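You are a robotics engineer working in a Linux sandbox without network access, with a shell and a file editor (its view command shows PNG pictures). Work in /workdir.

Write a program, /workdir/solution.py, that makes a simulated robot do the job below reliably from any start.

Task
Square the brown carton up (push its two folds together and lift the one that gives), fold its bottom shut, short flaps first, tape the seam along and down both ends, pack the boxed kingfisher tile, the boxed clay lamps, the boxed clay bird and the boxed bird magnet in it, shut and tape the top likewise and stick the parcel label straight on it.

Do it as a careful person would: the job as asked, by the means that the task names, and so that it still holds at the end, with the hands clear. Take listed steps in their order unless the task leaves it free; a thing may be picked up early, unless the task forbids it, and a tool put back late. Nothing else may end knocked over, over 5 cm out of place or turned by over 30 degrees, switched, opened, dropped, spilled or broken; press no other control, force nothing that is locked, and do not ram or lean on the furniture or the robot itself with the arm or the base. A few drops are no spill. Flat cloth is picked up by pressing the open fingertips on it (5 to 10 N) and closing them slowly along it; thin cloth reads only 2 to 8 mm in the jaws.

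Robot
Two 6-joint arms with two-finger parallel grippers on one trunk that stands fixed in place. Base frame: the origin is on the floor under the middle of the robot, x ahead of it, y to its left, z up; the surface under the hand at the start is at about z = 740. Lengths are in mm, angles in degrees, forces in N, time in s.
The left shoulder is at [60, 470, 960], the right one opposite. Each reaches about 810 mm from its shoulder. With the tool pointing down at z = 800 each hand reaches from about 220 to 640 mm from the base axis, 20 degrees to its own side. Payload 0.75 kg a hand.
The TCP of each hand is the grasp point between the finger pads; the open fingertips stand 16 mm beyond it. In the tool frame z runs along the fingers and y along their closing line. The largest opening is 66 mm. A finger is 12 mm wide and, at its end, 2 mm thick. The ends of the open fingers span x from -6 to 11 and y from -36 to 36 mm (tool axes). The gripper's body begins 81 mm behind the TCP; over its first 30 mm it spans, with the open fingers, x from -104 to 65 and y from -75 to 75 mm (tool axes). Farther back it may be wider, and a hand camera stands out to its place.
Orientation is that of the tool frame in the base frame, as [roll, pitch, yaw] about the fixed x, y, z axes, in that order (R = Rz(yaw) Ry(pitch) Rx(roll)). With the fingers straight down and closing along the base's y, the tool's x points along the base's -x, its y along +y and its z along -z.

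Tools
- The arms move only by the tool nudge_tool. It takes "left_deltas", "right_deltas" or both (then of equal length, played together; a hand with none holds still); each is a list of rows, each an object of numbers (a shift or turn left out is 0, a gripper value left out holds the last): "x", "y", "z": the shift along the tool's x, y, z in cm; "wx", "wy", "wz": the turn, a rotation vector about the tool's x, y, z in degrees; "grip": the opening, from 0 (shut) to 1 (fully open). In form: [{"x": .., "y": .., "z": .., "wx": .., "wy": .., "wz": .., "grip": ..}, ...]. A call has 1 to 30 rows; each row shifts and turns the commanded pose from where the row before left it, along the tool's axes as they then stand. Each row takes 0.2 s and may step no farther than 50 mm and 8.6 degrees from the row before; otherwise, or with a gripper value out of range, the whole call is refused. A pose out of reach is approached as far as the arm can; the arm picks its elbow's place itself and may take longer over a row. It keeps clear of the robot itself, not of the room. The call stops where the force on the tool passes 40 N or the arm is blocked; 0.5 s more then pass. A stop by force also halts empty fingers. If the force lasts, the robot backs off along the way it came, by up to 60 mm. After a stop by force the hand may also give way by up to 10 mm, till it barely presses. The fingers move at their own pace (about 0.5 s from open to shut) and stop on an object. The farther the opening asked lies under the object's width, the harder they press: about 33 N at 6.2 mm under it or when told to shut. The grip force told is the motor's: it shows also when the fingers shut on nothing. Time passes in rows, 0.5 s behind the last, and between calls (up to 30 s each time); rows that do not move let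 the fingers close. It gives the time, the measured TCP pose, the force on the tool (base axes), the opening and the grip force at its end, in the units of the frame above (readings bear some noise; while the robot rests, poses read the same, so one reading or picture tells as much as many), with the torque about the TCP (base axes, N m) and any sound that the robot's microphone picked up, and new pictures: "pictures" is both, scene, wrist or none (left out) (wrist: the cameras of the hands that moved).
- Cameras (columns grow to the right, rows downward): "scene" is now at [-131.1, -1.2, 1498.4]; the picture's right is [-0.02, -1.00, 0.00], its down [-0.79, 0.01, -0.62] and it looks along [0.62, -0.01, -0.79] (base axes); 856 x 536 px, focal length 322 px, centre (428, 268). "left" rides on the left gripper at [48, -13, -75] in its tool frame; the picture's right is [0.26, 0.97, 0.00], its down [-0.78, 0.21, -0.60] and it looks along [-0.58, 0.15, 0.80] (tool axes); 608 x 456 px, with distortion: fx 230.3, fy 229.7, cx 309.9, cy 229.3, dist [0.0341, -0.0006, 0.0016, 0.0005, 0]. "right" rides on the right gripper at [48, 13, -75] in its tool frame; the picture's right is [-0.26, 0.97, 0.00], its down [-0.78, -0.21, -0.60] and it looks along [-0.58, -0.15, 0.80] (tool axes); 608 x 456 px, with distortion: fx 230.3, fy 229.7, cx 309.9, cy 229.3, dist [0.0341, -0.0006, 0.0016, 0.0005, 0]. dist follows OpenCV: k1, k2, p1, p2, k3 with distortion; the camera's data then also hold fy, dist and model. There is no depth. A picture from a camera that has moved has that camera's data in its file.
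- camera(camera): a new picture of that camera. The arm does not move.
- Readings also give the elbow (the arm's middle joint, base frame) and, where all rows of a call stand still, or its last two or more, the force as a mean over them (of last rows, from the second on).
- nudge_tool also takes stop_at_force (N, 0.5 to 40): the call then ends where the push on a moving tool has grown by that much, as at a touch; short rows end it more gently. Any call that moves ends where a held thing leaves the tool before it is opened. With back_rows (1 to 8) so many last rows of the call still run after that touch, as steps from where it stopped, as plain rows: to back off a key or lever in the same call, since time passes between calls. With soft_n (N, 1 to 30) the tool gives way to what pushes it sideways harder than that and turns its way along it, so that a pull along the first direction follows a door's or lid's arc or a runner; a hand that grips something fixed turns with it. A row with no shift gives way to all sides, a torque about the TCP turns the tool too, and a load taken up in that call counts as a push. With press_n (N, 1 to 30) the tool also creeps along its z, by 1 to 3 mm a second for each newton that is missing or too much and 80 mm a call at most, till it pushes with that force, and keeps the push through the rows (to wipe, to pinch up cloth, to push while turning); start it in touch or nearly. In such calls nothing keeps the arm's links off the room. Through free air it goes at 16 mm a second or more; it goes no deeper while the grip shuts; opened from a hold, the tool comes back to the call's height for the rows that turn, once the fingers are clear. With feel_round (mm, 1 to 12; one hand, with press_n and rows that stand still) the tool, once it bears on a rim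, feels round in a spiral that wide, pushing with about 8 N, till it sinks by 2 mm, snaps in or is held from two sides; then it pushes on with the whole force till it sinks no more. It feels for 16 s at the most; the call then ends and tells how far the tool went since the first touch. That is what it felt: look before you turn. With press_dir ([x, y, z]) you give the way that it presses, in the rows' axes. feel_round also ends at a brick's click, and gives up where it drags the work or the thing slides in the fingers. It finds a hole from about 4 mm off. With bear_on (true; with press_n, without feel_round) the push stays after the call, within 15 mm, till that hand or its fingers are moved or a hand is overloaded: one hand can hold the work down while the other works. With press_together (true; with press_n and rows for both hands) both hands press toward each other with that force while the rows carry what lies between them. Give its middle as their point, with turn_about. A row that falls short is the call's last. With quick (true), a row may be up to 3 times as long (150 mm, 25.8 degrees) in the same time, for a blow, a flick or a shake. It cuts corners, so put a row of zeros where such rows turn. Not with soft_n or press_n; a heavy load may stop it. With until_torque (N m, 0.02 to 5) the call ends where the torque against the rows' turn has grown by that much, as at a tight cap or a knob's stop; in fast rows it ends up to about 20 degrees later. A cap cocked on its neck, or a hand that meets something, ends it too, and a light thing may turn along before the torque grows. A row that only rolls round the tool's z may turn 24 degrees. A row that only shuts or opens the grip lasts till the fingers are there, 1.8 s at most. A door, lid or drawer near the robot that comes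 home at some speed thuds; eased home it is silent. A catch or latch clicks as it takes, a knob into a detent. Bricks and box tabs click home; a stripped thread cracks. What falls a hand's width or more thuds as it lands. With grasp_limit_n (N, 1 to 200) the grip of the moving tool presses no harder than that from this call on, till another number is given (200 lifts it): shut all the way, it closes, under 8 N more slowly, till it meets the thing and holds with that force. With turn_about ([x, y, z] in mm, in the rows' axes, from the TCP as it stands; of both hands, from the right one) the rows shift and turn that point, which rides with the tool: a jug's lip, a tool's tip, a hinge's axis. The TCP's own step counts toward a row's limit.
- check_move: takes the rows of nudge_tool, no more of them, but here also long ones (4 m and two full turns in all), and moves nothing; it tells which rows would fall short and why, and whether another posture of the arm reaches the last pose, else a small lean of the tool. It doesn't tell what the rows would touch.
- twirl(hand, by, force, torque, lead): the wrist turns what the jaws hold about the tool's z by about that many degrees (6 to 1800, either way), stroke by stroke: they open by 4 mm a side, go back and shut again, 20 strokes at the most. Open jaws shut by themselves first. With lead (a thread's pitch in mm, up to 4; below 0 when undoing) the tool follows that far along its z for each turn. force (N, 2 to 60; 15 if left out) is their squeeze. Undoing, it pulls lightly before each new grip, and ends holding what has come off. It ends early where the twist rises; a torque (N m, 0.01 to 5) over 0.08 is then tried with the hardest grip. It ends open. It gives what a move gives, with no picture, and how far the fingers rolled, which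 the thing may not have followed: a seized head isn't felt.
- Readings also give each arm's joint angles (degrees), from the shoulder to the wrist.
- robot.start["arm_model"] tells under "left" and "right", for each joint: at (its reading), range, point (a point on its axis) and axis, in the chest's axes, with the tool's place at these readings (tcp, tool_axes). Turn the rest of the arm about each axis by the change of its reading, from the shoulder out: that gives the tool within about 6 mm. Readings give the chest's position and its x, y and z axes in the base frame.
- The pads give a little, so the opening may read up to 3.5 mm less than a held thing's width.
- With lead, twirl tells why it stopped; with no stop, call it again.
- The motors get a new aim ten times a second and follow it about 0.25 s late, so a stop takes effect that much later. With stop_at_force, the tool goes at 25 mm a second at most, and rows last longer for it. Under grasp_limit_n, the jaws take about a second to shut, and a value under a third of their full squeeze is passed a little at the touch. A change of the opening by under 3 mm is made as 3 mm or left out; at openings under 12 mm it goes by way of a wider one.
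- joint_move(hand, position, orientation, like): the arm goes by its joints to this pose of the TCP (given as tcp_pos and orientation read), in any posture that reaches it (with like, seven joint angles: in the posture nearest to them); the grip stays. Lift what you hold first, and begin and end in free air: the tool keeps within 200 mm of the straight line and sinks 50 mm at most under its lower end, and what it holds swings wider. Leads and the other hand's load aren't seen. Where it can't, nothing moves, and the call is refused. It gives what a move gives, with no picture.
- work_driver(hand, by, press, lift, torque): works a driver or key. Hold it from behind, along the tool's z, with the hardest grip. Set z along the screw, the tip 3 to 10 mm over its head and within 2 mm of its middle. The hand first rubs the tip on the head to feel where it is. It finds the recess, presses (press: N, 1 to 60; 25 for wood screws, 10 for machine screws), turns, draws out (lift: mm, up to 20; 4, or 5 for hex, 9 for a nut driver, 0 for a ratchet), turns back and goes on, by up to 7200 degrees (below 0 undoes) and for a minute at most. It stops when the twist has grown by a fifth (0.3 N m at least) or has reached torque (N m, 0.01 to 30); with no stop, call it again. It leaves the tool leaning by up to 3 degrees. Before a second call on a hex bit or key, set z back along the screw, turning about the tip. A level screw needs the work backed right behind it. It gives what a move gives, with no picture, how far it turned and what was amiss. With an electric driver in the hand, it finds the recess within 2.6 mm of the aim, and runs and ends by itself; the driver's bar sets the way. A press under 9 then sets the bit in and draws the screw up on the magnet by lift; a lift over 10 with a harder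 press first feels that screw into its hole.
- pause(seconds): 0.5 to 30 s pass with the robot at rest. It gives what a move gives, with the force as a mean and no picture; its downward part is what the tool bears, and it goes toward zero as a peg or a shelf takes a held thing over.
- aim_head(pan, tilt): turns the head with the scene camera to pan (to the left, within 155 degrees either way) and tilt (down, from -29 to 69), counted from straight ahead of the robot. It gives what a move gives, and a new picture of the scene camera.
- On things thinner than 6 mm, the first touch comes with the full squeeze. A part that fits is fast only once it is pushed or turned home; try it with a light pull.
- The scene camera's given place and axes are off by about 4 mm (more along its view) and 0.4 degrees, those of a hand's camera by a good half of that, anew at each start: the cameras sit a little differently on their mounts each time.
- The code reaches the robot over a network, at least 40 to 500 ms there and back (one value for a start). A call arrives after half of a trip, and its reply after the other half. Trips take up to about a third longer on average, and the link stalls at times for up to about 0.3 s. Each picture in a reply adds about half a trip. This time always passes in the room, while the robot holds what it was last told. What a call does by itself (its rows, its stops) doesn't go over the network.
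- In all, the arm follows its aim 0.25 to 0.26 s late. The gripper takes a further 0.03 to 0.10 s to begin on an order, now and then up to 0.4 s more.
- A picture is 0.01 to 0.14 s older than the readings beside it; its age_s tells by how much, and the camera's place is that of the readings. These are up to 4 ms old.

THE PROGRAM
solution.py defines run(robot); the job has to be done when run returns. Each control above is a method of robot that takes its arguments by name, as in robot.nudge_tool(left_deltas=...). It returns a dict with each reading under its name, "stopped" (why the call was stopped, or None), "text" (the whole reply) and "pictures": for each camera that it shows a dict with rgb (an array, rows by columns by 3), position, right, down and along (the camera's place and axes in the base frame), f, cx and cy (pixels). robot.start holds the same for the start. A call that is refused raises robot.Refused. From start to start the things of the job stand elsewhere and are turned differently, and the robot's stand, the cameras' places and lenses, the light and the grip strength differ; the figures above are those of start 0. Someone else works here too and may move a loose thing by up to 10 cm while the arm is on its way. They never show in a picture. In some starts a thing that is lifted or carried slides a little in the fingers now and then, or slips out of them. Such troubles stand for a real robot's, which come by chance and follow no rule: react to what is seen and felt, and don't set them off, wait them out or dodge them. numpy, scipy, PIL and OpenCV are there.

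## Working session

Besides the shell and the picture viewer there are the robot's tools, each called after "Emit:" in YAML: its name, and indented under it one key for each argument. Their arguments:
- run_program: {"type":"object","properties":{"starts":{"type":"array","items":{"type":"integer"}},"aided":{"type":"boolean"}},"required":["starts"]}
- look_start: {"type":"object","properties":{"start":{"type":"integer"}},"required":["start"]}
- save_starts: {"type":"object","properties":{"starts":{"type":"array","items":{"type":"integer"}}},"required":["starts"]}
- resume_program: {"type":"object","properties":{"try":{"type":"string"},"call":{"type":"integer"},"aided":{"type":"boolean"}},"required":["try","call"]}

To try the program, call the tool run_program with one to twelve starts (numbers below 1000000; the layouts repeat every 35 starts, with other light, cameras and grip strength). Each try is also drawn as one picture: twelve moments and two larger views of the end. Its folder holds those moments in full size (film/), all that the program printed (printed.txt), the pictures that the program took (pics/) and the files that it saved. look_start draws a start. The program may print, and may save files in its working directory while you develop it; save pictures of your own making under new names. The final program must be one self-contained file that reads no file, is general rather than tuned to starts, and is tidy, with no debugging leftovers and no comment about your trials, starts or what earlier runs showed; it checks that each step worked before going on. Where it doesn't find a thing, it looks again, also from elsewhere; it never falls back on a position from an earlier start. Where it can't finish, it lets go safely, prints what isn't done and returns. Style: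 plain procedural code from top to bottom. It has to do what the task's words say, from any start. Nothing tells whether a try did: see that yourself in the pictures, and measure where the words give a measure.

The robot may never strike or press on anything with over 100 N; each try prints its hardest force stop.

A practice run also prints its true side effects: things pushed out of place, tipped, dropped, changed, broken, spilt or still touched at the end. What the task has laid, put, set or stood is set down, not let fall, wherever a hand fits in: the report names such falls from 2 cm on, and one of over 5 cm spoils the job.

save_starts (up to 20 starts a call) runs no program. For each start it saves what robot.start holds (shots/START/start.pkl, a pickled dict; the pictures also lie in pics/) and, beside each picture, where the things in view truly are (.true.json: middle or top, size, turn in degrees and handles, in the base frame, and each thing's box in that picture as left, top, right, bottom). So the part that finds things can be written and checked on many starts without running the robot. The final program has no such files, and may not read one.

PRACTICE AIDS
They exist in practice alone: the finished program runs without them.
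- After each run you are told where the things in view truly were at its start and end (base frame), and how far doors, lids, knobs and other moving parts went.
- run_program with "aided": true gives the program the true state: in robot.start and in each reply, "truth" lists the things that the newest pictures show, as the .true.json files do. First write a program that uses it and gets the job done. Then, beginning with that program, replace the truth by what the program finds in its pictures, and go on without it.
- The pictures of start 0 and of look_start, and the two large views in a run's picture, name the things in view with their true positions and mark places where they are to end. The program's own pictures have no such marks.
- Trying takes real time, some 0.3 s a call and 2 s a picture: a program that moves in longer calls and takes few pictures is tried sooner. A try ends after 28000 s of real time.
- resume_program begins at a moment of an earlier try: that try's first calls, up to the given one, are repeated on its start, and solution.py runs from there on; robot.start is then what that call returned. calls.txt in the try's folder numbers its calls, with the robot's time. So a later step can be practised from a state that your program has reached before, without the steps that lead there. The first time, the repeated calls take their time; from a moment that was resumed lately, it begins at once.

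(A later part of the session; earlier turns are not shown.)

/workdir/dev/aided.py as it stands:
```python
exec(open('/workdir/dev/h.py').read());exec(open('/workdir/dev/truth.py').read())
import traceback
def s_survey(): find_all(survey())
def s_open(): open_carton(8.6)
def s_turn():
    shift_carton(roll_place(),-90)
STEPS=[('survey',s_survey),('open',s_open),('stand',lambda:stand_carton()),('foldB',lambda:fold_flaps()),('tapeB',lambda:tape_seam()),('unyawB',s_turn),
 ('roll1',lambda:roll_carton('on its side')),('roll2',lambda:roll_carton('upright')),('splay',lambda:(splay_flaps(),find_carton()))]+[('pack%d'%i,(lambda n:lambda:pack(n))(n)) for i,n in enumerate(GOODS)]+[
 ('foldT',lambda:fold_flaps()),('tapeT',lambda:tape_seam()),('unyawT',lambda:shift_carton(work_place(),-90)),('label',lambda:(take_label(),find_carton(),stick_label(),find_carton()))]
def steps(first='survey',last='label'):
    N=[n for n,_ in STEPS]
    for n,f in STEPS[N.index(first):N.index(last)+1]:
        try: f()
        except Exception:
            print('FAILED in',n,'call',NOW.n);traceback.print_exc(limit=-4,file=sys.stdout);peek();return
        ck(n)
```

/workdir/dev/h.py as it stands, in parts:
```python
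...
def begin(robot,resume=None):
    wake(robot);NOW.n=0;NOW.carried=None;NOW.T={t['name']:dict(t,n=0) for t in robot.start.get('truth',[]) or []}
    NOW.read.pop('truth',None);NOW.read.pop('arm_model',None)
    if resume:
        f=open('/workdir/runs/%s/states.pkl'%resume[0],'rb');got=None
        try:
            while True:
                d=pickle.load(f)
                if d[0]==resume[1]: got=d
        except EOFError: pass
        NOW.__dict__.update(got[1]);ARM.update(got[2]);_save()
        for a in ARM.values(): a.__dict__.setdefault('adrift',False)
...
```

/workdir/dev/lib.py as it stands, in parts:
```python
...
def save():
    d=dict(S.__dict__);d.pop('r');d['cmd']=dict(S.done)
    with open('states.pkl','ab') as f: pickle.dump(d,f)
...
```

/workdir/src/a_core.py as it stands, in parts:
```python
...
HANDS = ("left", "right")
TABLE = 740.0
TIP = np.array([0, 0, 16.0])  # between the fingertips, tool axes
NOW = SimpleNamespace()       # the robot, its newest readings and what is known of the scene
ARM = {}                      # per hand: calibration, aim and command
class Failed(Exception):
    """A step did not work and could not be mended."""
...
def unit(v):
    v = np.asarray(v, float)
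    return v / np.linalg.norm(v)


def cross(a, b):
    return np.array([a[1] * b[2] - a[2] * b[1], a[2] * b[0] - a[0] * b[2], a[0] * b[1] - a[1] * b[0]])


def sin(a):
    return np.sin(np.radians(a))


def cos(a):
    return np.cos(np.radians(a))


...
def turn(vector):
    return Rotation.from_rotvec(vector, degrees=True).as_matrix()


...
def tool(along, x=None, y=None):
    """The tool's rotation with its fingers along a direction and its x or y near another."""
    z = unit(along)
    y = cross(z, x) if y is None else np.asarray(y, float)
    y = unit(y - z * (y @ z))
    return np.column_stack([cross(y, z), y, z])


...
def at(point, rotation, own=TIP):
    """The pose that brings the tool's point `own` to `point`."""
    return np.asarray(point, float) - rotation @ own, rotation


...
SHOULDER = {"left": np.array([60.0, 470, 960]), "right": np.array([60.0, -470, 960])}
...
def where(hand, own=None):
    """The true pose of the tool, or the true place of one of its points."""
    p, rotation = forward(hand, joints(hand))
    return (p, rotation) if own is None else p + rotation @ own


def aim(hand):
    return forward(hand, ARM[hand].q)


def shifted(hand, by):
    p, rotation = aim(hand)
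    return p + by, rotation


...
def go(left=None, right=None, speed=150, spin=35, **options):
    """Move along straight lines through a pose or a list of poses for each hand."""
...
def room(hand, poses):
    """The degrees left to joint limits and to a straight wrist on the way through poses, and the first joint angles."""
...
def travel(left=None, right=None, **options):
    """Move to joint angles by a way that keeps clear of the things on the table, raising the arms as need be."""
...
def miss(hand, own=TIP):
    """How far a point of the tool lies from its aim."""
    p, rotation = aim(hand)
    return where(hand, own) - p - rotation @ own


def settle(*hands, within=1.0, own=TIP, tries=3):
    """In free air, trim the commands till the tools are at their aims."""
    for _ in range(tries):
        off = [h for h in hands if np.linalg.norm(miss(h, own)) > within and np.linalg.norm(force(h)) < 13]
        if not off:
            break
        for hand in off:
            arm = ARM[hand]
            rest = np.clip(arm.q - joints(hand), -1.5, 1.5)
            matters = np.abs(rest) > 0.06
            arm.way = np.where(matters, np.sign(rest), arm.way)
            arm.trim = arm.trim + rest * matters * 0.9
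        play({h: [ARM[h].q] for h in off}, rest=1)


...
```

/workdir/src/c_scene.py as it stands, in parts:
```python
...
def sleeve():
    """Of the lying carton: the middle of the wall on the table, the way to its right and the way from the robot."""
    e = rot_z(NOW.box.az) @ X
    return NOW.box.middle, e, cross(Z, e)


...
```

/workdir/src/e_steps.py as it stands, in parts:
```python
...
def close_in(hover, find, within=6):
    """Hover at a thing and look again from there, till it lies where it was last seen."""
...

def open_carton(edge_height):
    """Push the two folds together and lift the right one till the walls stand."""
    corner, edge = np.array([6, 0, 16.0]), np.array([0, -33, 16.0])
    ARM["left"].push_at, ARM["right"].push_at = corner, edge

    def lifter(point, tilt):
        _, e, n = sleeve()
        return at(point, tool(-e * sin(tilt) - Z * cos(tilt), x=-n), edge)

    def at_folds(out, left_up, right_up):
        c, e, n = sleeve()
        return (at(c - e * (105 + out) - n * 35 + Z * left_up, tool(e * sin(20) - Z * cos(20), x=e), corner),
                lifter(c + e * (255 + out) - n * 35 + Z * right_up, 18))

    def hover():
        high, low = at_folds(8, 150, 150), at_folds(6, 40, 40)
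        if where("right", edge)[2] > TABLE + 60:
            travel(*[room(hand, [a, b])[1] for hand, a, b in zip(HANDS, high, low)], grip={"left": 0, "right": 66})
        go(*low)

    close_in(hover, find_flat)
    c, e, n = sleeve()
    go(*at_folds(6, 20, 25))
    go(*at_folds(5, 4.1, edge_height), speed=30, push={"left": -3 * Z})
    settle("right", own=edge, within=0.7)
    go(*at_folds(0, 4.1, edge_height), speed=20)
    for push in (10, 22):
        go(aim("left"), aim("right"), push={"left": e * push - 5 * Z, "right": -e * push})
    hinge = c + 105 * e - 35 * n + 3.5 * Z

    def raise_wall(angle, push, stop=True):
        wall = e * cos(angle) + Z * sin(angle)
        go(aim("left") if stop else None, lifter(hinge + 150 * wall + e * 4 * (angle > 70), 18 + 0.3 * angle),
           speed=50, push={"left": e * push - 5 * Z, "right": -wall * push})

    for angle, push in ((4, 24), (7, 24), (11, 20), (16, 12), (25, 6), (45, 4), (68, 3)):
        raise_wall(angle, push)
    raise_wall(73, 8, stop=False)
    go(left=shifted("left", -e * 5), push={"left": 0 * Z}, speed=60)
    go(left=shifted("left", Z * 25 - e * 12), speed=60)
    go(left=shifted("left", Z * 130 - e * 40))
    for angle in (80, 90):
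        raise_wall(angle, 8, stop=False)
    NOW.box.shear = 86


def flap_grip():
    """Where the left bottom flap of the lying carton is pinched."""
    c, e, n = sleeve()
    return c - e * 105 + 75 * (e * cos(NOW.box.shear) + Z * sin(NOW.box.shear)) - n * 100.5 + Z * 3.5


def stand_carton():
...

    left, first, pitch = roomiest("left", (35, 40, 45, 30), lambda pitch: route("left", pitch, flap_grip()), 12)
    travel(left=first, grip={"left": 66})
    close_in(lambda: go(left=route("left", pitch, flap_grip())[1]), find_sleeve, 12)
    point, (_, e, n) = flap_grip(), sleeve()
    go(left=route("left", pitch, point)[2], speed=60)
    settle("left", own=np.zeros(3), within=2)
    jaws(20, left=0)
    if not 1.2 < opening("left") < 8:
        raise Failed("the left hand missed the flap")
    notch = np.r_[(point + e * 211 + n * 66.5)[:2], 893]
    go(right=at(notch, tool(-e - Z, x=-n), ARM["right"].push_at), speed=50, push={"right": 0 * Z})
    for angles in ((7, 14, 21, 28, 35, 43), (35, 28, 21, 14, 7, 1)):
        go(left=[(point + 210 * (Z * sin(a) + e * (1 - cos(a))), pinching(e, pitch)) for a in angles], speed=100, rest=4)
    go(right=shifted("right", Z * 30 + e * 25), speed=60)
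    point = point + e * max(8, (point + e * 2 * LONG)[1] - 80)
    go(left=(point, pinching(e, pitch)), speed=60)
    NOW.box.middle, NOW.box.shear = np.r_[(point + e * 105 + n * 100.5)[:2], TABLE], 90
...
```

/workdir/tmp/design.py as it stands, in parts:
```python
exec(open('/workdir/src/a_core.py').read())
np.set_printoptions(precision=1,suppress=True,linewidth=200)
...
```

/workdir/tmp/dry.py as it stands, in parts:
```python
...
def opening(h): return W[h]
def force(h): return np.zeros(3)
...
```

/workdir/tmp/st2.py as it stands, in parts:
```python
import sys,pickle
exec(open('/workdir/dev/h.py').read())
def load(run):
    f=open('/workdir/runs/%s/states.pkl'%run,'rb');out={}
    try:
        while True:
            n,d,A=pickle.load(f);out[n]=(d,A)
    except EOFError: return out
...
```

```bash
cd /workdir && python3 - <<'E'
import re
s=open('src/e_steps.py').read()
a=s.index('def open_carton');b=s.index('def flap_grip')
new='''def open_carton(edge_height):
    """Push the two folds together and lift the right one till the walls stand."""
    corner, edge = np.array([6, 0, 16.0]), np.array([0, -33, 16.0])
    ARM["left"].push_at, ARM["right"].push_at = corner, edge

    def stop(out, up):
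        c, e, n = sleeve()
        return at(c - e * (105 + out) - n * 35 + Z * up, tool(e * sin(20) - Z * cos(20), x=e), corner)

    def lifter(out, up, angle=2):
        """The fingertip's edge at the right fold. It first rises from the elbow, as the shoulder bears the push."""
        c, e, n = sleeve()
        point = c + e * (105 + 150 * cos(angle) + out) - n * 35 + Z * (up + 150 * (sin(angle) - sin(2)))
        tilt, sway = np.interp(angle, [10, 90], [18, 45]), np.interp(angle, [2, 10, 25], [-2, 3, 0])
        return at(point, turn(unit(cross(Z, point - SHOULDER["right"])) * sway) @ tool(-e * sin(tilt) - Z * cos(tilt), x=-n), edge)

    def hover():
        high, low = (stop(8, 150), lifter(8, 150)), (stop(6, 40), lifter(6, 40))
        if where("right", edge)[2] > TABLE + 60:
            travel(*[room(hand, [a, b])[1] for hand, a, b in zip(HANDS, high, low)], grip={"left": 0, "right": 66})
        go(*low)

    def span():
        return np.linalg.norm(where("right", edge) - where("left", corner))

    def raise_wall(angle, push, stopped=True):
        e = sleeve()[1]
        go(stop(0.5, 4.1) if stopped else None, lifter(0.5 + 4 * (angle > 70), height, angle), speed=30 if angle < 20 else 50,
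           push={"left": e * push - 5 * Z, "right": -(e * cos(angle) + Z * sin(angle)) * push})

    close_in(hover, find_flat)
    c, e, n = sleeve()
    go(stop(7, 20), lifter(7, 18))
    go(stop(6, 4.1), lifter(6, 0.8), speed=30, push={"left": -3 * Z, "right": -3 * Z}, rest=3)
    table = where("right", edge)[2] - TABLE - 0.8
    if table > 4 or where("left", corner)[2] > TABLE + 9:
        raise Failed("the fingertips did not get down beside the folds")
    height = edge_height + min(table, 0.5)
    go(right=lifter(5, height + 3), push={"right": 0 * Z}, speed=30)
    for out in (3, 0.5):
        go(stop(out, 4.1), lifter(out, height), speed=20)
        settle("right", own=edge, within=0.5, along=Z)
    push = felt = 0
    while felt < 26:
        push += np.clip((29 - felt) * 0.8, 0, 8)
        go(aim("left"), aim("right"), push={"left": e * push - 5 * Z, "right": -e * push})
        felt = (force("right") - force("left")) @ e / 2
        if push > 32 or span() < 353:
            raise Failed("a fingertip slipped over its fold")
    print("push", round(push), felt, span(), table, miss("right", edge))  # DEV
    for angle, share in ((5, 1), (8, 0.85), (11, 0.65), (16, 0.45), (25, 0.3)):
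        raise_wall(angle, push * share)
        print("[%d z%.0f s%.1f F%.0f]" % (angle, where("right", edge)[2] - TABLE, span(), (force("right") - force("left")) @ e / 2), end="")  # DEV
    if not 343 < span() < 358:
        for angle in (16, 8, 2):
            raise_wall(angle, 6)
        raise Failed("the fold did not give")
    away = X * max(0, 440 - (c - e * 105)[0])
    for angle, push in ((45, 5), (68, 3)):
        NOW.box.middle = NOW.box.middle + away / 2
        raise_wall(angle, push)
    raise_wall(73, 8, False)
    go(left=shifted("left", -e * 5), push={"left": 0 * Z}, speed=60)
    go(left=shifted("left", Z * 25 - e * 12), speed=60)
    go(left=shifted("left", Z * 130 - e * 40))
    for angle in (80, 90):
        raise_wall(angle, 8, False)
    NOW.box.shear = 82


'''
s=s[:a]+new+s[b:]
s=s.replace('''    if not 1.2 < opening("left") < 8:
''','''    print("pinch", opening("left"))  # DEV
    if not 0.3 < opening("left") < 9:
''')
open('src/e_steps.py','w').write(s)
s=open('src/a_core.py').read()
s=s.replace('''def settle(*hands, within=1.0, own=TIP, tries=3):
    """In free air, trim the commands till the tools are at their aims."""
    for _ in range(tries):
        off = [h for h in hands if np.linalg.norm(miss(h, own)) > within and np.linalg.norm(force(h)) < 13]''','''def settle(*hands, within=1.0, own=TIP, along=1):
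    """In free air, trim the commands till the tools are at their aims, or are so along an axis."""
    for _ in range(3):
        off = [h for h in hands if np.linalg.norm(miss(h, own) * along) > within and np.linalg.norm(force(h)) < 13]''')
open('src/a_core.py','w').write(s)
E
cat tmp/dry.py; cat tmp/lay.py | head -30
```

```text
# dry run with an ideal fake robot: checks reach of every step on all layouts
import sys;sys.path.insert(0,'/workdir/tmp')
from lay import LAY
import glob
for f in sorted(glob.glob('/workdir/src/*.py')): exec(compile(open(f).read(),f,'exec'))
import traceback,time
np.set_printoptions(precision=0,suppress=True,linewidth=200)
W={'left':66,'right':66};LOW={};STEP=['']
def call(name,**k): return {'stopped':None,'text':''}
def joints(h): return ARM[h].q
def opening(h): return W[h]
def force(h): return np.zeros(3)
def play(paths,grip=None,push=None,**k):
    for h,p in paths.items():
        for q in p:
            v=min(margin(q),abs(q[4]),headroom(h,q));key=STEP[0]+':'+h[0]
            if v<LOW.get(key,(99,))[0]: LOW[key]=(v,q)
        ARM[h].q=p[-1]
    W.update(grip or {});return True
def anchor(h,q): ARM[h].q=q;ARM[h].adrift=False
def jaws(limit=200,**w):
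    for h,v in w.items(): W[h]=v or {'stand':3,'tape':22,'labe':0}.get(STEP[0][:5] if STEP[0]=='stand' else STEP[0][:4],0) or (GOODS[list(GOODS)[int(STEP[0][4])]].size[1]-1 if STEP[0][:4]=='pack' else 0)
for n in('find_flat','find_sleeve','find_carton','find_gun','find_label','find_held_label'): globals()[n]=lambda:0
find_good=find_held_good=lambda n:0
def find_held_gun(): pivot_gun_to(3 if gun_pitch()<30 else 49)
STEPS=[('open',lambda:open_carton(8.6)),('stand',stand_carton),('foldB',fold_flaps),('tapeB',tape_seam),('unyawB',lambda:shift_carton(roll_place(),-90)),
 ('roll1',lambda:roll_carton('on its side')),('roll2',lambda:roll_carton('upright')),('splay',splay_flaps)]+[('pack%d'%i,(lambda n:lambda:pack(n))(n)) for i,n in enumerate(GOODS)]+[
 ('foldT',fold_flaps),('tapeT',tape_seam),('unyawT',lambda:shift_carton(work_place(),-90)),('label',lambda:(take_label(),stick_label()))]
for s in map(int,sys.argv[1:]):
    T=LAY[s];LOW.clear();t0=time.time()
    if 'brown carton' not in T: continue
    for h in HANDS: ARM[h]=SimpleNamespace(q=SURVEY[-1].copy(),adrift=False,load=0,push_at=TIP,offset=np.zeros(6))
    t=T['brown carton'];NOW.box=carton_state(t['centre'],t['yaw'],'sleeve',2);NOW.origin=NOW.box.middle[:2].copy();NOW.carried=None
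    t=T['parcel label'];NOW.label=SimpleNamespace(middle=np.array(t['centre']),az=t['yaw']+90);NOW.gun=SimpleNamespace(middle=NOW.label.middle+rot_z(t['yaw']+90)@[0,133,-46],az=t['yaw']+90)
    NOW.goods={n:SimpleNamespace(middle=np.array(T['boxed '+n]['centre']),az=T['boxed '+n]['yaw']) for n in GOODS};msg=[]
    for n,f in STEPS:
        STEP[0]=n
        try: f()
        except Failed as x:
            tb=[a for a in traceback.extract_tb(x.__traceback__) if 'e_steps' in a.filename][-1];msg.append('FAIL %s %s:%d'%(n,tb.name,tb.lineno))
            for h in HANDS: ARM[h].q=SURVEY[-1].copy()
            if n=='stand': NOW.box=carton_state(work_place(),-90,'bottom up')
            if n[:4]=='roll': NOW.box=carton_state(work_place(),-90,'on its side' if n=='roll1' else 'upright')
    print(s,NOW.origin,'%.0fs'%(time.time()-t0),msg,' '.join('%s=%.0f%s'%(k,v[0],v[1]) for k,v in LOW.items() if v[0]<7),flush=True)
import json,numpy as np
LAY={}
for s in range(35):
    T={}
    for c in('scene','left','right'):
        try:
            for t in json.load(open(f'/workdir/shots/{s}/pics/000_{c}.true.json'))['things']: T.setdefault(t['name'],t)
        except FileNotFoundError: pass
    LAY[s]=T
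if __name__=='__main__':
  for s,T in LAY.items():
    f=lambda n:('%4d %4d %4d'%(*T[n]['centre'][:2],T[n]['yaw'])) if n in T else '   -    -    -'
    print('%2d'%s,'carton',f('brown carton'),'| gun',f('blue tape gun'),'| label',f('parcel label'),'| board',f('order ware board'),[n for n in T if 'carton' not in n and 'boxed' not in n and n not in('blue tape gun','parcel label','order ware board')])
```

```bash
cd /workdir && sed -i "s/^def force(h): return np.zeros(3)/def force(h): return sleeve()[1]*30*MIRROR[h]*(STEP[0]=='open')\nimport builtins\ndef print(*a,**k):\n    if k.get('flush'): builtins.print(*a,**k)/" tmp/dry.py && python3 tmp/lay.py | cut -c1-26 | paste - - - - - && (python3 tmp/dry.py $(seq 0 2 34) > tmp/d0.txt & python3 tmp/dry.py $(seq 1 2 34) > tmp/d1.txt; wait; cat tmp/d0.txt tmp/d1.txt | sed 's/\[[- 0-9.]*\]//2g' | sort -n | grep -v '\[\] $' | cut -c1-110)
```

```text
 0 carton  466   71  -82 |	 1 carton  426  110  -88 |	 2 carton  426  198  -83 |	 3 carton  482   99  -88 |	 4 carton  415   11  -81 |
 5 carton  481   15 -100 |	 6 carton  427   -9 -101 |	 7 carton  479   98 -104 |	 8 carton  451    2  -80 |	 9 carton  420  110  -90 |
10 carton  418  206  -85 |	11 carton    -    -    - |	12 carton  484   70  -89 |	13 carton  487   54  -91 |	14 carton  476  155  -85 |
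15 carton  410   95  -84 |	16 carton  472   39  -94 |	17 carton  426   57  -91 |	18 carton  454  181  -92 |	19 carton  405    3 -104 |
20 carton  435   39  -90 |	21 carton  484   43  -93 |	22 carton  470   60  -95 |	23 carton  474   65 -103 |	24 carton  399  105  -90 |
25 carton  416  166  -89 |	26 carton  468  175  -78 |	27 carton  431  168  -96 |	28 carton  448   -1  -94 |	29 carton  470   53 -103 |
30 carton  466  204  -97 |	31 carton  483   56  -89 |	32 carton  454   88  -97 |	33 carton  463   39  -90 |	34 carton  449  169 -101 |
0 [466.  71.] 2s  
1 [426. 110.] 2s  
2 [426. 198.] 2s  
3 [482.  99.] 2s  
4 [415.  11.] 2s  pack2:l=6 label:r=4
5 [481.  15.] 2s  pack3:l=5
6 [427.  -9.] 2s  pack0:l=7
7 [479.  98.] 2s  
8 [451.   2.] 2s  
9 [420. 110.] 2s  
10 [418. 206.] 2s  
12 [484.  70.] 2s  
13 [487.  54.] 2s  pack1:l=5
14 [476. 155.] 2s  
15 [410.  95.] 2s  
16 [472.  39.] 2s  
17 [426.  57.] 2s  
18 [454. 181.] 2s  
19 [405.   3.] 2s  
20 [435.  39.] 2s  label:r=5
21 [484.  43.] 2s  
22 [470.  60.] 2s  
23 [474.  65.] 2s  
24 [399. 105.] 2s  
25 [416. 166.] 2s  
26 [468. 175.] 2s  
27 [431. 168.] 2s  
28 [448.  -1.] 2s  label:r=7
29 [470.  53.] 2s  
30 [466. 204.] 2s  stand:r=6
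31 [483.  56.] 2s  
32 [454.  88.] 2s  
33 [463.  39.] 2s  
34 [449. 169.] 2s  
```

```bash
cd /workdir && cat > solution.py <<'E'
exec(open('/workdir/dev/aided.py').read())
def run(robot):
    begin(robot);steps('survey','label')
E
```

```text
(no output)
```

Emit:
run_program:
  starts: [1,4,30,26]
  aided: true

```text
start 1: the program ran to its end; ended at 88 s after 64 calls; force stops 0; side effects: none; picture: runs/068_start1/film.png
truly, at the start (base frame, mm): brown carton middle [426.0, 110.0, 742.0], turned -88.0 degrees; boxed kingfisher tile middle [507.0, 516.0, 765.0], turned 157.0 degrees; brown carton inside top [382.0, 109.0, 818.0], turned -88.0 degrees; boxed clay lamps middle [310.0, 370.0, 767.0], turned 96.0 degrees; boxed clay bird middle [347.0, 485.0, 770.0], turned -3.0 degrees; boxed bird magnet middle [396.0, 339.0, 763.0], turned 55.0 degrees; parcel label middle [429.0, -378.0, 827.0], turned -92.0 degrees; brown carton back bottom flap middle [343.0, -43.0, 751.0], turned to 0.0 degrees (shut 90.0, open 0.0); brown carton back wall middle [432.0, -40.0, 751.0], turned to 178.0 degrees (shut 90.0, open 0.0); brown carton front bottom flap middle [338.0, 107.0, 742.0], turned to 0.0 degrees (shut 90.0, open 0.0); brown carton left bottom flap middle [340.0, 137.0, 748.0], turned to 0.0 degrees (shut 90.0, open 0.0); brown carton left wall middle [425.0, 140.0, 748.0], turned to 2.0 degrees (shut 90.0, open 0.0); brown carton back top flap middle [521.0, -36.0, 751.0], turned to 0.0 degrees (shut 90.0, open 0.0); brown carton front top flap middle [515.0, 114.0, 742.0], turned to 0.0 degrees (shut 90.0, open 0.0); brown carton left top flap middle [510.0, 144.0, 748.0], turned to 0.0 degrees (shut 90.0, open 0.0);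 order ware board middle [430.0, 384.0, 746.0], turned -88.0 degrees
truly, at the end (base frame, mm): brown carton middle [354.0, 194.0, 761.0], turned -63.0 degrees; boxed kingfisher tile middle [507.0, 516.0, 765.0], turned 157.0 degrees; brown carton inside top [321.0, 162.0, 836.0], turned -63.0 degrees; boxed clay lamps middle [310.0, 370.0, 767.0], turned 96.0 degrees; boxed clay bird middle [347.0, 485.0, 770.0], turned -3.0 degrees; boxed bird magnet middle [396.0, 340.0, 763.0], turned 55.0 degrees; parcel label middle [429.0, -378.0, 827.0], turned -92.0 degrees; brown carton left bottom flap middle [264.0, 185.0, 806.0], turned to 0.1 degrees (shut 90.0, open 0.0); brown carton front bottom flap middle [275.0, 154.0, 761.0], turned to 0.5 degrees (shut 90.0, open 0.0); brown carton back wall middle [419.0, 66.0, 810.0], turned to 152.0 degrees (shut 90.0, open 0.0); brown carton back bottom flap middle [339.0, 26.0, 810.0], turned to 0.2 degrees (shut 90.0, open 0.0); brown carton left wall middle [340.0, 223.0, 806.0], turned to 28.0 degrees (shut 90.0, open 0.0); brown carton right wall middle [433.0, 37.0, 764.0], turned to 28.0 degrees (shut 90.0, open 0.0); brown carton right bottom flap middle [357.0, -1.0, 765.0], turned to 1.1 degrees (shut 90.0, open 0.0); brown carton back top flap middle [498.0, 106.0, 810.0], turned to 0.1 degrees (shut 90.0, open 0.0); brown carton right top flap middle [509.0, 76.0, 765.0], turned to 0.8 degrees (shut 90.0, open 0.0)
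truly, parts that move: brown carton back bottom flap turns from 90 (shut) to 0 (open) degrees: 0 at the start, 0 to 0.2 on the way, 0.2 at the end; brown carton back wall turns from 90 (shut) to 0 (open) degrees: 178 at the start, 100.6 to 178 on the way, 152 at the end; brown carton front bottom flap turns from 90 (shut) to 0 (open) degrees: 0 at the start, 0 to 0.5 on the way, 0.5 at the end; brown carton left bottom flap turns from 90 (shut) to 0 (open) degrees: 0 at the start, 0 to 0.1 on the way, 0.1 at the end; brown carton left wall turns from 90 (shut) to 0 (open) degrees: 2 at the start, 2 to 79.4 on the way, 28 at the end; brown carton back top flap turns from 90 (shut) to 0 (open) degrees: 0 at the start, 0 to 0.1 on the way, 0.1 at the end; brown carton front top flap turns from 90 (shut) to 0 (open) degrees: 0 at the start, 0 to 1.2 on the way, 1.2 at the end; brown carton left top flap turns from 90 (shut) to 0 (open) degrees: 0 at the start, 0 to 0.1 on the way, 0.1 at the end
calib px 0.24 n 489 z peaks [737.5 738.5 750.5 749.5] [10  8  8  7] [array([-0.2, -0. ,  0.2,  0.5, -0.8, -2.6]), array([-0.2,  0.4, -0.2,  0.7, -0.8,  1.7])]
== CK 28 survey t 34.3
 33 flat lW=2 tilt 0 at [426. 110.] az -88 off [0. 0.] 0.0
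push 23 29.214700946885277 360.855164991392 -1.8312013953952146 [0.5 1.4 1.2]
[5 z15 s360.5 F29][8 z23 s359.6 F25][11 z27 s359.5 F19][16 z36 s359.1 F9][25 z58 s354.6 F7]== CK 56 open t 79.2
 62 sleeve lW=28 tilt 10 at [354. 194.] az -63 off [-89.7  84. ] 25.0
 63 SHORT ["left hand out of reach, approached as far as the arm can: row 4 (row 4: the arm would meet the robot's body; short by 14.0 mm and 3.0 degrees)"]
FAILED in stand call 63
Traceback (most recent call last):
  File "/workdir/src/e_steps.py", line 116, in stand_carton
    close_in(lambda: go(left=route("left", pitch, flap_grip())[1]), find_sleeve, 12)
    ~~~~~~~~^^^^^^^^^^^^^^^^^^^^^^^^^^^^^^^^^^^^^^^^^^^^^^^^^^^^^^^^^^^^^^^^^^^^^^^^
  File "/workdir/src/e_steps.py", line 8, in close_in
    hover()
    ~~~~~^^
  File "/workdir/src/e_steps.py", line 116, in <lambda>
    close_in(lambda: go(left=route("left", pitch, flap_grip())[1]), find_sleeve, 12)
                     ~~^^^^^^^^^^^^^^^^^^^^^^^^^^^^^^^^^^^^^^^^^^^
  File "/workdir/src/a_core.py", line 292, in go
    raise Failed("a move was stopped: " + NOW.stop)
<run_path>.Failed: a move was stopped: short
 64 LOOK s bW=152 lW=28 rB=1.1 rT=0.8 rW=28 C [354 194 761] yaw -63 tilt 10

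start 4: the program ran to its end; ended at 92 s after 68 calls; force stops 0; side effects: none; picture: runs/068_start4/film.png
truly, at the start (base frame, mm): brown carton middle [415.0, 11.0, 742.0], turned -81.0 degrees; boxed kingfisher tile middle [318.0, 200.0, 765.0], turned -107.0 degrees; brown carton inside top [371.0, 4.0, 818.0], turned -81.0 degrees; boxed clay lamps middle [581.0, 234.0, 767.0], turned -30.0 degrees; boxed clay bird middle [355.0, 369.0, 770.0], turned 150.0 degrees; boxed bird magnet middle [455.0, 370.0, 763.0], turned 63.0 degrees; parcel label middle [432.0, -473.0, 827.0], turned -93.0 degrees; brown carton back bottom flap middle [352.0, -151.0, 751.0], turned to 0.0 degrees (shut 90.0, open 0.0); brown carton front bottom flap middle [327.0, -3.0, 742.0], turned to 0.0 degrees (shut 90.0, open 0.0); brown carton left bottom flap middle [326.0, 27.0, 748.0], turned to 0.0 degrees (shut 90.0, open 0.0); brown carton back wall middle [439.0, -136.0, 751.0], turned to 178.0 degrees (shut 90.0, open 0.0); brown carton left wall middle [410.0, 41.0, 748.0], turned to 2.0 degrees (shut 90.0, open 0.0); brown carton back top flap middle [527.0, -122.0, 751.0], turned to 0.0 degrees (shut 90.0, open 0.0); order ware board middle [445.0, 301.0, 746.0], turned -86.0 degrees; brown carton front top flap middle [502.0, 26.0, 742.0], turned to 0.0 degrees (shut 90.0, open 0.0); brown carton left top flap middle [494.0, 55.0, 748.0], turned to 0.0 degrees (shut 90.0, open 0.0)
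truly, at the end (base frame, mm): brown carton middle [365.0, 81.0, 763.0], turned -54.0 degrees; boxed kingfisher tile middle [317.0, 200.0, 765.0], turned -108.0 degrees; brown carton inside top [338.0, 41.0, 838.0], turned -54.0 degrees; boxed clay lamps middle [581.0, 234.0, 767.0], turned -30.0 degrees; boxed clay bird middle [355.0, 369.0, 770.0], turned 150.0 degrees; boxed bird magnet middle [455.0, 370.0, 763.0], turned 63.0 degrees; parcel label middle [432.0, -473.0, 827.0], turned -93.0 degrees; brown carton left bottom flap middle [277.0, 56.0, 814.0], turned to 0.2 degrees (shut 90.0, open 0.0); brown carton front bottom flap middle [293.0, 28.0, 763.0], turned to 0.0 degrees (shut 90.0, open 0.0); brown carton back wall middle [448.0, -34.0, 817.0], turned to 148.6 degrees (shut 90.0, open 0.0); brown carton back bottom flap middle [377.0, -87.0, 817.0], turned to 0.2 degrees (shut 90.0, open 0.0); brown carton left wall middle [346.0, 107.0, 814.0], turned to 31.4 degrees (shut 90.0, open 0.0); brown carton right wall middle [468.0, -60.0, 767.0], turned to 31.4 degrees (shut 90.0, open 0.0); brown carton right bottom flap middle [399.0, -110.0, 767.0], turned to 1.2 degrees (shut 90.0, open 0.0); brown carton back top flap middle [520.0, 18.0, 817.0], turned to 0.0 degrees (shut 90.0, open 0.0); brown carton right top flap middle [536.0, -10.0, 767.0], turned to 1.2 degrees (shut 90.0, open 0.0)
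truly, parts that move: brown carton back bottom flap turns from 90 (shut) to 0 (open) degrees: 0 at the start, 0 to 0.2 on the way, 0.2 at the end; brown carton front bottom flap turns from 90 (shut) to 0 (open) degrees: 0 at the start, 0 to 0 on the way, 0 at the end; brown carton left bottom flap turns from 90 (shut) to 0 (open) degrees: 0 at the start, 0 to 0.2 on the way, 0.2 at the end; brown carton back wall turns from 90 (shut) to 0 (open) degrees: 178 at the start, 99.9 to 178 on the way, 148.6 at the end; brown carton left wall turns from 90 (shut) to 0 (open) degrees: 2 at the start, 2 to 80.1 on the way, 31.4 at the end; brown carton back top flap turns from 90 (shut) to 0 (open) degrees: 0 at the start, 0 to 0 on the way, 0 at the end; brown carton front top flap turns from 90 (shut) to 0 (open) degrees: 0 at the start, 0 to 0.4 on the way, 0.4 at the end; brown carton left top flap turns from 90 (shut) to 0 (open) degrees: 0 at the start, 0 to 0.1 on the way, 0.1 at the end
calib px 0.29 n 400 z peaks [738.5 751.5 750.5 739.5] [12 10  9  8] [array([ 0.3,  0.1,  0.2, -0.9,  1.1, -1.4]), array([-0.6, -0.2,  0.3,  1.7,  1.2,  3.4])]
== CK 28 survey t 34.7
 33 flat lW=2 tilt 0 at [415.  11.] az -81 off [0. 0.] 0.0
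push 21 27.68608008588572 360.70400062541256 -0.3809326224565439 [-0.5  1.9 -0.2]
[5 z15 s360.6 F26][8 z22 s360.2 F22][11 z28 s359.8 F19][16 z41 s358.8 F11][25 z63 s354.4 F8]== CK 56 open t 80.4
 62 sleeve lW=31 tilt 12 at [365.  81.] az -54 off [-91.4  70. ] 27.0
 66 sleeve lW=31 tilt 12 at [365.  81.] az -54 off [0. 0.] 0.0
 67 SHORT ["left hand out of reach, approached as far as the arm can: row 1 (row 1: the arm would meet the robot's body; short by 16.0 mm and 0.0 degrees)"]
FAILED in stand call 67
Traceback (most recent call last):
  File "<string>", line 13, in steps
  File "<string>", line 7, in <lambda>
  File "/workdir/src/e_steps.py", line 118, in stand_carton
    go(left=route("left", pitch, point)[2], speed=60)
    ~~^^^^^^^^^^^^^^^^^^^^^^^^^^^^^^^^^^^^^^^^^^^^^^^
  File "/workdir/src/a_core.py", line 292, in go
    raise Failed("a move was stopped: " + NOW.stop)
<run_path>.Failed: a move was stopped: short
 68 LOOK s bW=148.6 lW=31.4 rB=1.2 rT=1.2 rW=31.4 C [365  81 763] yaw -54 tilt 12

start 30: the program ran to its end; ended at 80 s after 52 calls; force stops 0; side effects: sh carton is still touched; sh carton back is still touched; sh carton left is still touched; picture: runs/068_start30/film.png
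truly, at the start (base frame, mm): brown carton middle [466.0, 204.0, 742.0], turned -97.0 degrees; boxed kingfisher tile middle [390.0, 388.0, 765.0], turned 34.0 degrees; brown carton inside top [421.0, 210.0, 818.0], turned -97.0 degrees; boxed clay lamps middle [608.0, 396.0, 767.0], turned 79.0 degrees; boxed clay bird middle [591.0, 508.0, 770.0], turned -9.0 degrees; boxed bird magnet middle [490.0, 583.0, 763.0], turned -17.0 degrees; parcel label middle [482.0, -274.0, 827.0], turned -93.0 degrees; brown carton back bottom flap middle [359.0, 67.0, 751.0], turned to 0.0 degrees (shut 90.0, open 0.0); brown carton back wall middle [447.0, 55.0, 751.0], turned to 178.0 degrees (shut 90.0, open 0.0); brown carton front bottom flap middle [378.0, 215.0, 742.0], turned to 0.0 degrees (shut 90.0, open 0.0); order ware board middle [463.0, 478.0, 746.0], turned -88.0 degrees; brown carton left bottom flap middle [385.0, 245.0, 748.0], turned to 0.0 degrees (shut 90.0, open 0.0); brown carton back top flap middle [535.0, 44.0, 751.0], turned to 0.0 degrees (shut 90.0, open 0.0); blue tape gun middle [483.0, -141.0, 781.0], turned -3.0 degrees; brown carton left wall middle [469.0, 234.0, 748.0], turned to 2.0 degrees (shut 90.0, open 0.0); packing ware board middle [481.0, -208.0, 746.0], turned -93.0 degrees
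truly, at the end (base frame, mm): brown carton middle [468.0, 202.0, 742.0], turned -98.0 degrees; boxed kingfisher tile middle [390.0, 388.0, 765.0], turned 34.0 degrees; brown carton inside top [423.0, 208.0, 819.0], turned -98.0 degrees; boxed clay lamps middle [608.0, 396.0, 767.0], turned 79.0 degrees; boxed clay bird middle [591.0, 508.0, 770.0], turned -9.0 degrees; boxed bird magnet middle [490.0, 583.0, 763.0], turned -17.0 degrees; parcel label middle [482.0, -274.0, 827.0], turned -93.0 degrees; brown carton back wall middle [447.0, 53.0, 751.0], turned to 178.0 degrees (shut 90.0, open 0.0); brown carton left wall middle [472.0, 231.0, 749.0], turned to 2.0 degrees (shut 90.0, open 0.0); brown carton back bottom flap middle [359.0, 65.0, 751.0], turned to 0.0 degrees (shut 90.0, open 0.0); brown carton left bottom flap middle [388.0, 243.0, 749.0], turned to 0.0 degrees (shut 90.0, open 0.0); brown carton front bottom flap middle [380.0, 214.0, 742.0], turned to 0.0 degrees (shut 90.0, open 0.0); brown carton back top flap middle [535.0, 41.0, 751.0], turned to 0.0 degrees (shut 90.0, open 0.0); brown carton left top flap middle [556.0, 220.0, 749.0], turned to 0.0 degrees (shut 90.0, open 0.0); order ware board middle [463.0, 478.0, 746.0], turned -88.0 degrees; blue tape gun middle [483.0, -141.0, 781.0], turned -3.0 degrees
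truly, parts that move: brown carton back bottom flap turns from 90 (shut) to 0 (open) degrees: 0 at the start, 0 to 0 on the way, 0 at the end; brown carton back wall turns from 90 (shut) to 0 (open) degrees: 178 at the start, 165.9 to 178 on the way, 178 at the end; brown carton front bottom flap turns from 90 (shut) to 0 (open) degrees: 0 at the start, 0 to 0 on the way, 0 at the end; brown carton left bottom flap turns from 90 (shut) to 0 (open) degrees: 0 at the start, 0 to 0 on the way, 0 at the end; brown carton back top flap turns from 90 (shut) to 0 (open) degrees: 0 at the start, 0 to 0 on the way, 0 at the end; brown carton left wall turns from 90 (shut) to 0 (open) degrees: 2 at the start, 2 to 14.1 on the way, 2 at the end; brown carton left top flap turns from 90 (shut) to 0 (open) degrees: 0 at the start, 0 to 0 on the way, 0 at the end; brown carton front top flap turns from 90 (shut) to 0 (open) degrees: 0 at the start, 0 to 0 on the way, 0 at the end
calib px 0.28 n 306 z peaks [752.5 741.5 740.5 739.5] [16 15 13  7] [array([ 0.3, -0.1,  0.2, -1.2,  0.3, -0.6]), array([-0.1,  0.3, -0.5,  0.9,  0.6, -0. ])]
== CK 28 survey t 39.2
 33 flat lW=2 tilt 0 at [466. 204.] az -97 off [0. 0.] 0.0
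push 20 27.70698837034159 360.7702954457529 -0.5856738422593708 [0.4 3.2 1.6]
[5 z15 s360.7 F25][8 z22 s360.9 F23][11 z28 s360.3 F19][16 z35 s360.2 F7][25 z55 s359.0 F7]FAILED in open call 51
Traceback (most recent call last):
  File "<string>", line 13, in steps
  File "<string>", line 4, in s_open
  File "/workdir/src/e_steps.py", line 70, in open_carton
    raise Failed("the fold did not give")
<run_path>.Failed: the fold did not give
 52 LOOK s bW=178 lW=2 C [468 202 742] yaw -98 tilt 0

start 26: the program ran to its end; ended at 53 s after 36 calls; force stops 0; side effects: sh gun is still touched; picture: runs/068_start26/film.png
truly, at the start (base frame, mm): brown carton middle [468.0, 175.0, 742.0], turned -78.0 degrees; boxed kingfisher tile middle [349.0, 509.0, 765.0], turned -8.0 degrees; brown carton inside top [425.0, 166.0, 818.0], turned -78.0 degrees; boxed clay lamps middle [574.0, 376.0, 767.0], turned -5.0 degrees; boxed clay bird middle [437.0, 447.0, 770.0], turned 166.0 degrees; boxed bird magnet middle [343.0, 385.0, 763.0], turned 41.0 degrees; parcel label middle [465.0, -308.0, 827.0], turned -91.0 degrees; brown carton back bottom flap middle [412.0, 11.0, 751.0], turned to 0.0 degrees (shut 90.0, open 0.0); brown carton back wall middle [499.0, 28.0, 751.0], turned to 178.0 degrees (shut 90.0, open 0.0); blue tape gun middle [460.0, -175.0, 781.0], turned -1.0 degrees; brown carton front bottom flap middle [381.0, 157.0, 742.0], turned to 0.0 degrees (shut 90.0, open 0.0); brown carton left bottom flap middle [379.0, 188.0, 748.0], turned to 0.0 degrees (shut 90.0, open 0.0); brown carton back top flap middle [586.0, 46.0, 751.0], turned to 0.0 degrees (shut 90.0, open 0.0); brown carton left wall middle [462.0, 205.0, 748.0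], turned to 2.0 degrees (shut 90.0, open 0.0); packing ware board middle [461.0, -242.0, 746.0], turned -91.0 degrees; order ware board middle [481.0, 451.0, 746.0], turned -93.0 degrees
truly, at the end (base frame, mm): brown carton middle [468.0, 175.0, 742.0], turned -78.0 degrees; boxed kingfisher tile middle [349.0, 509.0, 765.0], turned -8.0 degrees; brown carton inside top [425.0, 166.0, 818.0], turned -78.0 degrees; boxed clay lamps middle [574.0, 376.0, 767.0], turned -5.0 degrees; boxed clay bird middle [437.0, 447.0, 770.0], turned 166.0 degrees; boxed bird magnet middle [343.0, 385.0, 763.0], turned 41.0 degrees; parcel label middle [465.0, -308.0, 827.0], turned -91.0 degrees; brown carton back wall middle [499.0, 28.0, 751.0], turned to 178.0 degrees (shut 90.0, open 0.0); brown carton back bottom flap middle [412.0, 11.0, 751.0], turned to 0.0 degrees (shut 90.0, open 0.0); brown carton left wall middle [462.0, 205.0, 748.0], turned to 2.0 degrees (shut 90.0, open 0.0); brown carton left bottom flap middle [379.0, 188.0, 748.0], turned to 0.0 degrees (shut 90.0, open 0.0); blue tape gun middle [460.0, -193.0, 784.0], turned -1.0 degrees; brown carton front bottom flap middle [381.0, 157.0, 742.0], turned to 0.0 degrees (shut 90.0, open 0.0); brown carton back top flap middle [586.0, 46.0, 751.0], turned to 0.0 degrees (shut 90.0, open 0.0); brown carton left top flap middle [546.0, 222.0, 748.0], turned to 0.0 degrees (shut 90.0, open 0.0); brown carton front top flap middle [555.0, 193.0, 742.0], turned to 0.0 degrees (shut 90.0, open 0.0)
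truly, parts that move: brown carton back bottom flap turns from 90 (shut) to 0 (open) degrees: 0 at the start, 0 to 0 on the way, 0 at the end; brown carton back wall turns from 90 (shut) to 0 (open) degrees: 178 at the start, 178 to 178 on the way, 178 at the end; brown carton front bottom flap turns from 90 (shut) to 0 (open) degrees: 0 at the start, 0 to 0 on the way, 0 at the end; brown carton left bottom flap turns from 90 (shut) to 0 (open) degrees: 0 at the start, 0 to 0 on the way, 0 at the end; brown carton back top flap turns from 90 (shut) to 0 (open) degrees: 0 at the start, 0 to 0 on the way, 0 at the end; brown carton left wall turns from 90 (shut) to 0 (open) degrees: 2 at the start, 2 to 2 on the way, 2 at the end; brown carton left top flap turns from 90 (shut) to 0 (open) degrees: 0 at the start, 0 to 0 on the way, 0 at the end; brown carton front top flap turns from 90 (shut) to 0 (open) degrees: 0 at the start, 0 to 0 on the way, 0 at the end
calib px 0.28 n 341 z peaks [754.5 753.5 740.5 738.5] [15 11  5  5] [array([-0.7, -0.4, -0.3,  2. ,  1.8, -0.6]), array([-0.1, -0.2, -0.3,  0.5,  1.4, -1.3])]
== CK 28 survey t 37.7
 33 flat lW=2 tilt 0 at [468. 175.] az -78 off [0. 0.] 0.0
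FAILED in open call 35
Traceback (most recent call last):
  File "<string>", line 13, in steps
  File "<string>", line 4, in s_open
  File "/workdir/src/e_steps.py", line 50, in open_carton
    raise Failed("the fingertips did not get down beside the folds")
<run_path>.Failed: the fingertips did not get down beside the folds
 36 LOOK s bW=178 lW=2 C [468 175 742] yaw -78 tilt 0
```

```bash
cd /workdir && python3 - <<'E'
from PIL import Image
import glob
fs=sorted(glob.glob('runs/068_start1/film/*.png'));print([f.split('/')[-1] for f in fs])
W=Image.new('RGB',(1200,300))
for i,f in enumerate(fs[9:12]): W.paste(Image.open(f).crop((190,110,450,305)).resize((400,300),Image.BICUBIC),(i*400,0))
W.save('tmp/a.png')
E
sed -n 49,64p runs/068_start1/calls.txt | tr '\n' ';'; cat > tmp/tips.py <<'E'
import sys,pickle
exec(open('/workdir/dev/h.py').read())
f=open('/workdir/runs/%s/states.pkl'%sys.argv[1],'rb');a,b=int(sys.argv[2]),int(sys.argv[3]);S={}
try:
  while True: n,d,A=pickle.load(f);S[n]=d,A
except EOFError: pass
np.set_printoptions(precision=0);last=None
for n in range(a,b+1):
    if n not in S: continue
    NOW.__dict__.update(S[n][0]);ARM.update(S[n][1])
    s=' | '.join('%s %s F%s g%.0f'%(h[0],where(h,ARM[h].push_at),force(h),opening(h)) for h in HANDS if len(sys.argv)<5 or h[0] in sys.argv[4])
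    k=s.split('F')[0]+s.split('|')[-1].split('F')[0]
    if k!=last: print(n,s.replace('.','').replace('  ',' '))
    last=k
E
python3 tmp/tips.py 068_start1 47 60
```

```text
['00_0s.png', '01_10s.png', '02_15s.png', '03_28s.png', '04_35s.png', '05_44s.png', '06_49s.png', '07_61s.png', '08_74s.png', '09_84s.png', '10_86s.png', '11_88s.png']
49 67.5 s nudge_tool;50 69.8 s nudge_tool;51 71.1 s nudge_tool;52 72.3 s nudge_tool;53 74.0 s nudge_tool;54 76.1 s nudge_tool;55 77.5 s nudge_tool;56 79.2 s nudge_tool;57 83.0 s nudge_tool;58 84.4 s nudge_tool;59 85.9 s nudge_tool;60 86.0 s camera;61 86.2 s camera;62 86.4 s camera;63 88.0 s nudge_tool;64 88.1 s camera;47 l [387 214 742] F[-2 13 4] g0 | r [ 397 -144 776] F[ 5 -6 -1] g66
48 l [387 214 742] F[-2 9 6] g0 | r [ 400 -136 798] F[ 5 -5 -0] g66
49 l [392 216 742] F[-7 9 8] g0 | r [ 407 -107 842] F[-0 -6 0] g66
50 l [400 216 742] F[-6 7 5] g0 | r [414 -54 880] F[-5 -7 4] g66
51 l [401 216 742] F[-6 7 5] g0 | r [414 -47 883] F[-1 -7 7] g66
52 l [404 220 743] F[ 3 0 -4] g0 | r [413 -45 882] F[-1 -5 6] g66
53 l [404 233 768] F[ 5 -0 -4] g0 | r [411 -45 878] F[-1 -3 2] g66
54 l [403 274 898] F[-1 1 -3] g0 | r [410 -44 877] F[-1 -2 1] g66
55 l [404 275 899] F[ 0 2 -3] g0 | r [411 -32 876] F[-4 -6 0] g66
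56 l [405 275 900] F[ 1 2 -3] g0 | r [411 -7 877] F[-4 -6 0] g66
57 l [290 224 970] F[ 1 -4 -2] g66 | r [409 -4 877] F[-4 -4 0] g66
58 l [289 231 907] F[ 0 -1 2] g66 | r [409 -4 877] F[-3 -3 1] g66
59 l [291 201 870] F[-1 4 1] g66 | r [409 -4 877] F[-3 -2 1] g66
```

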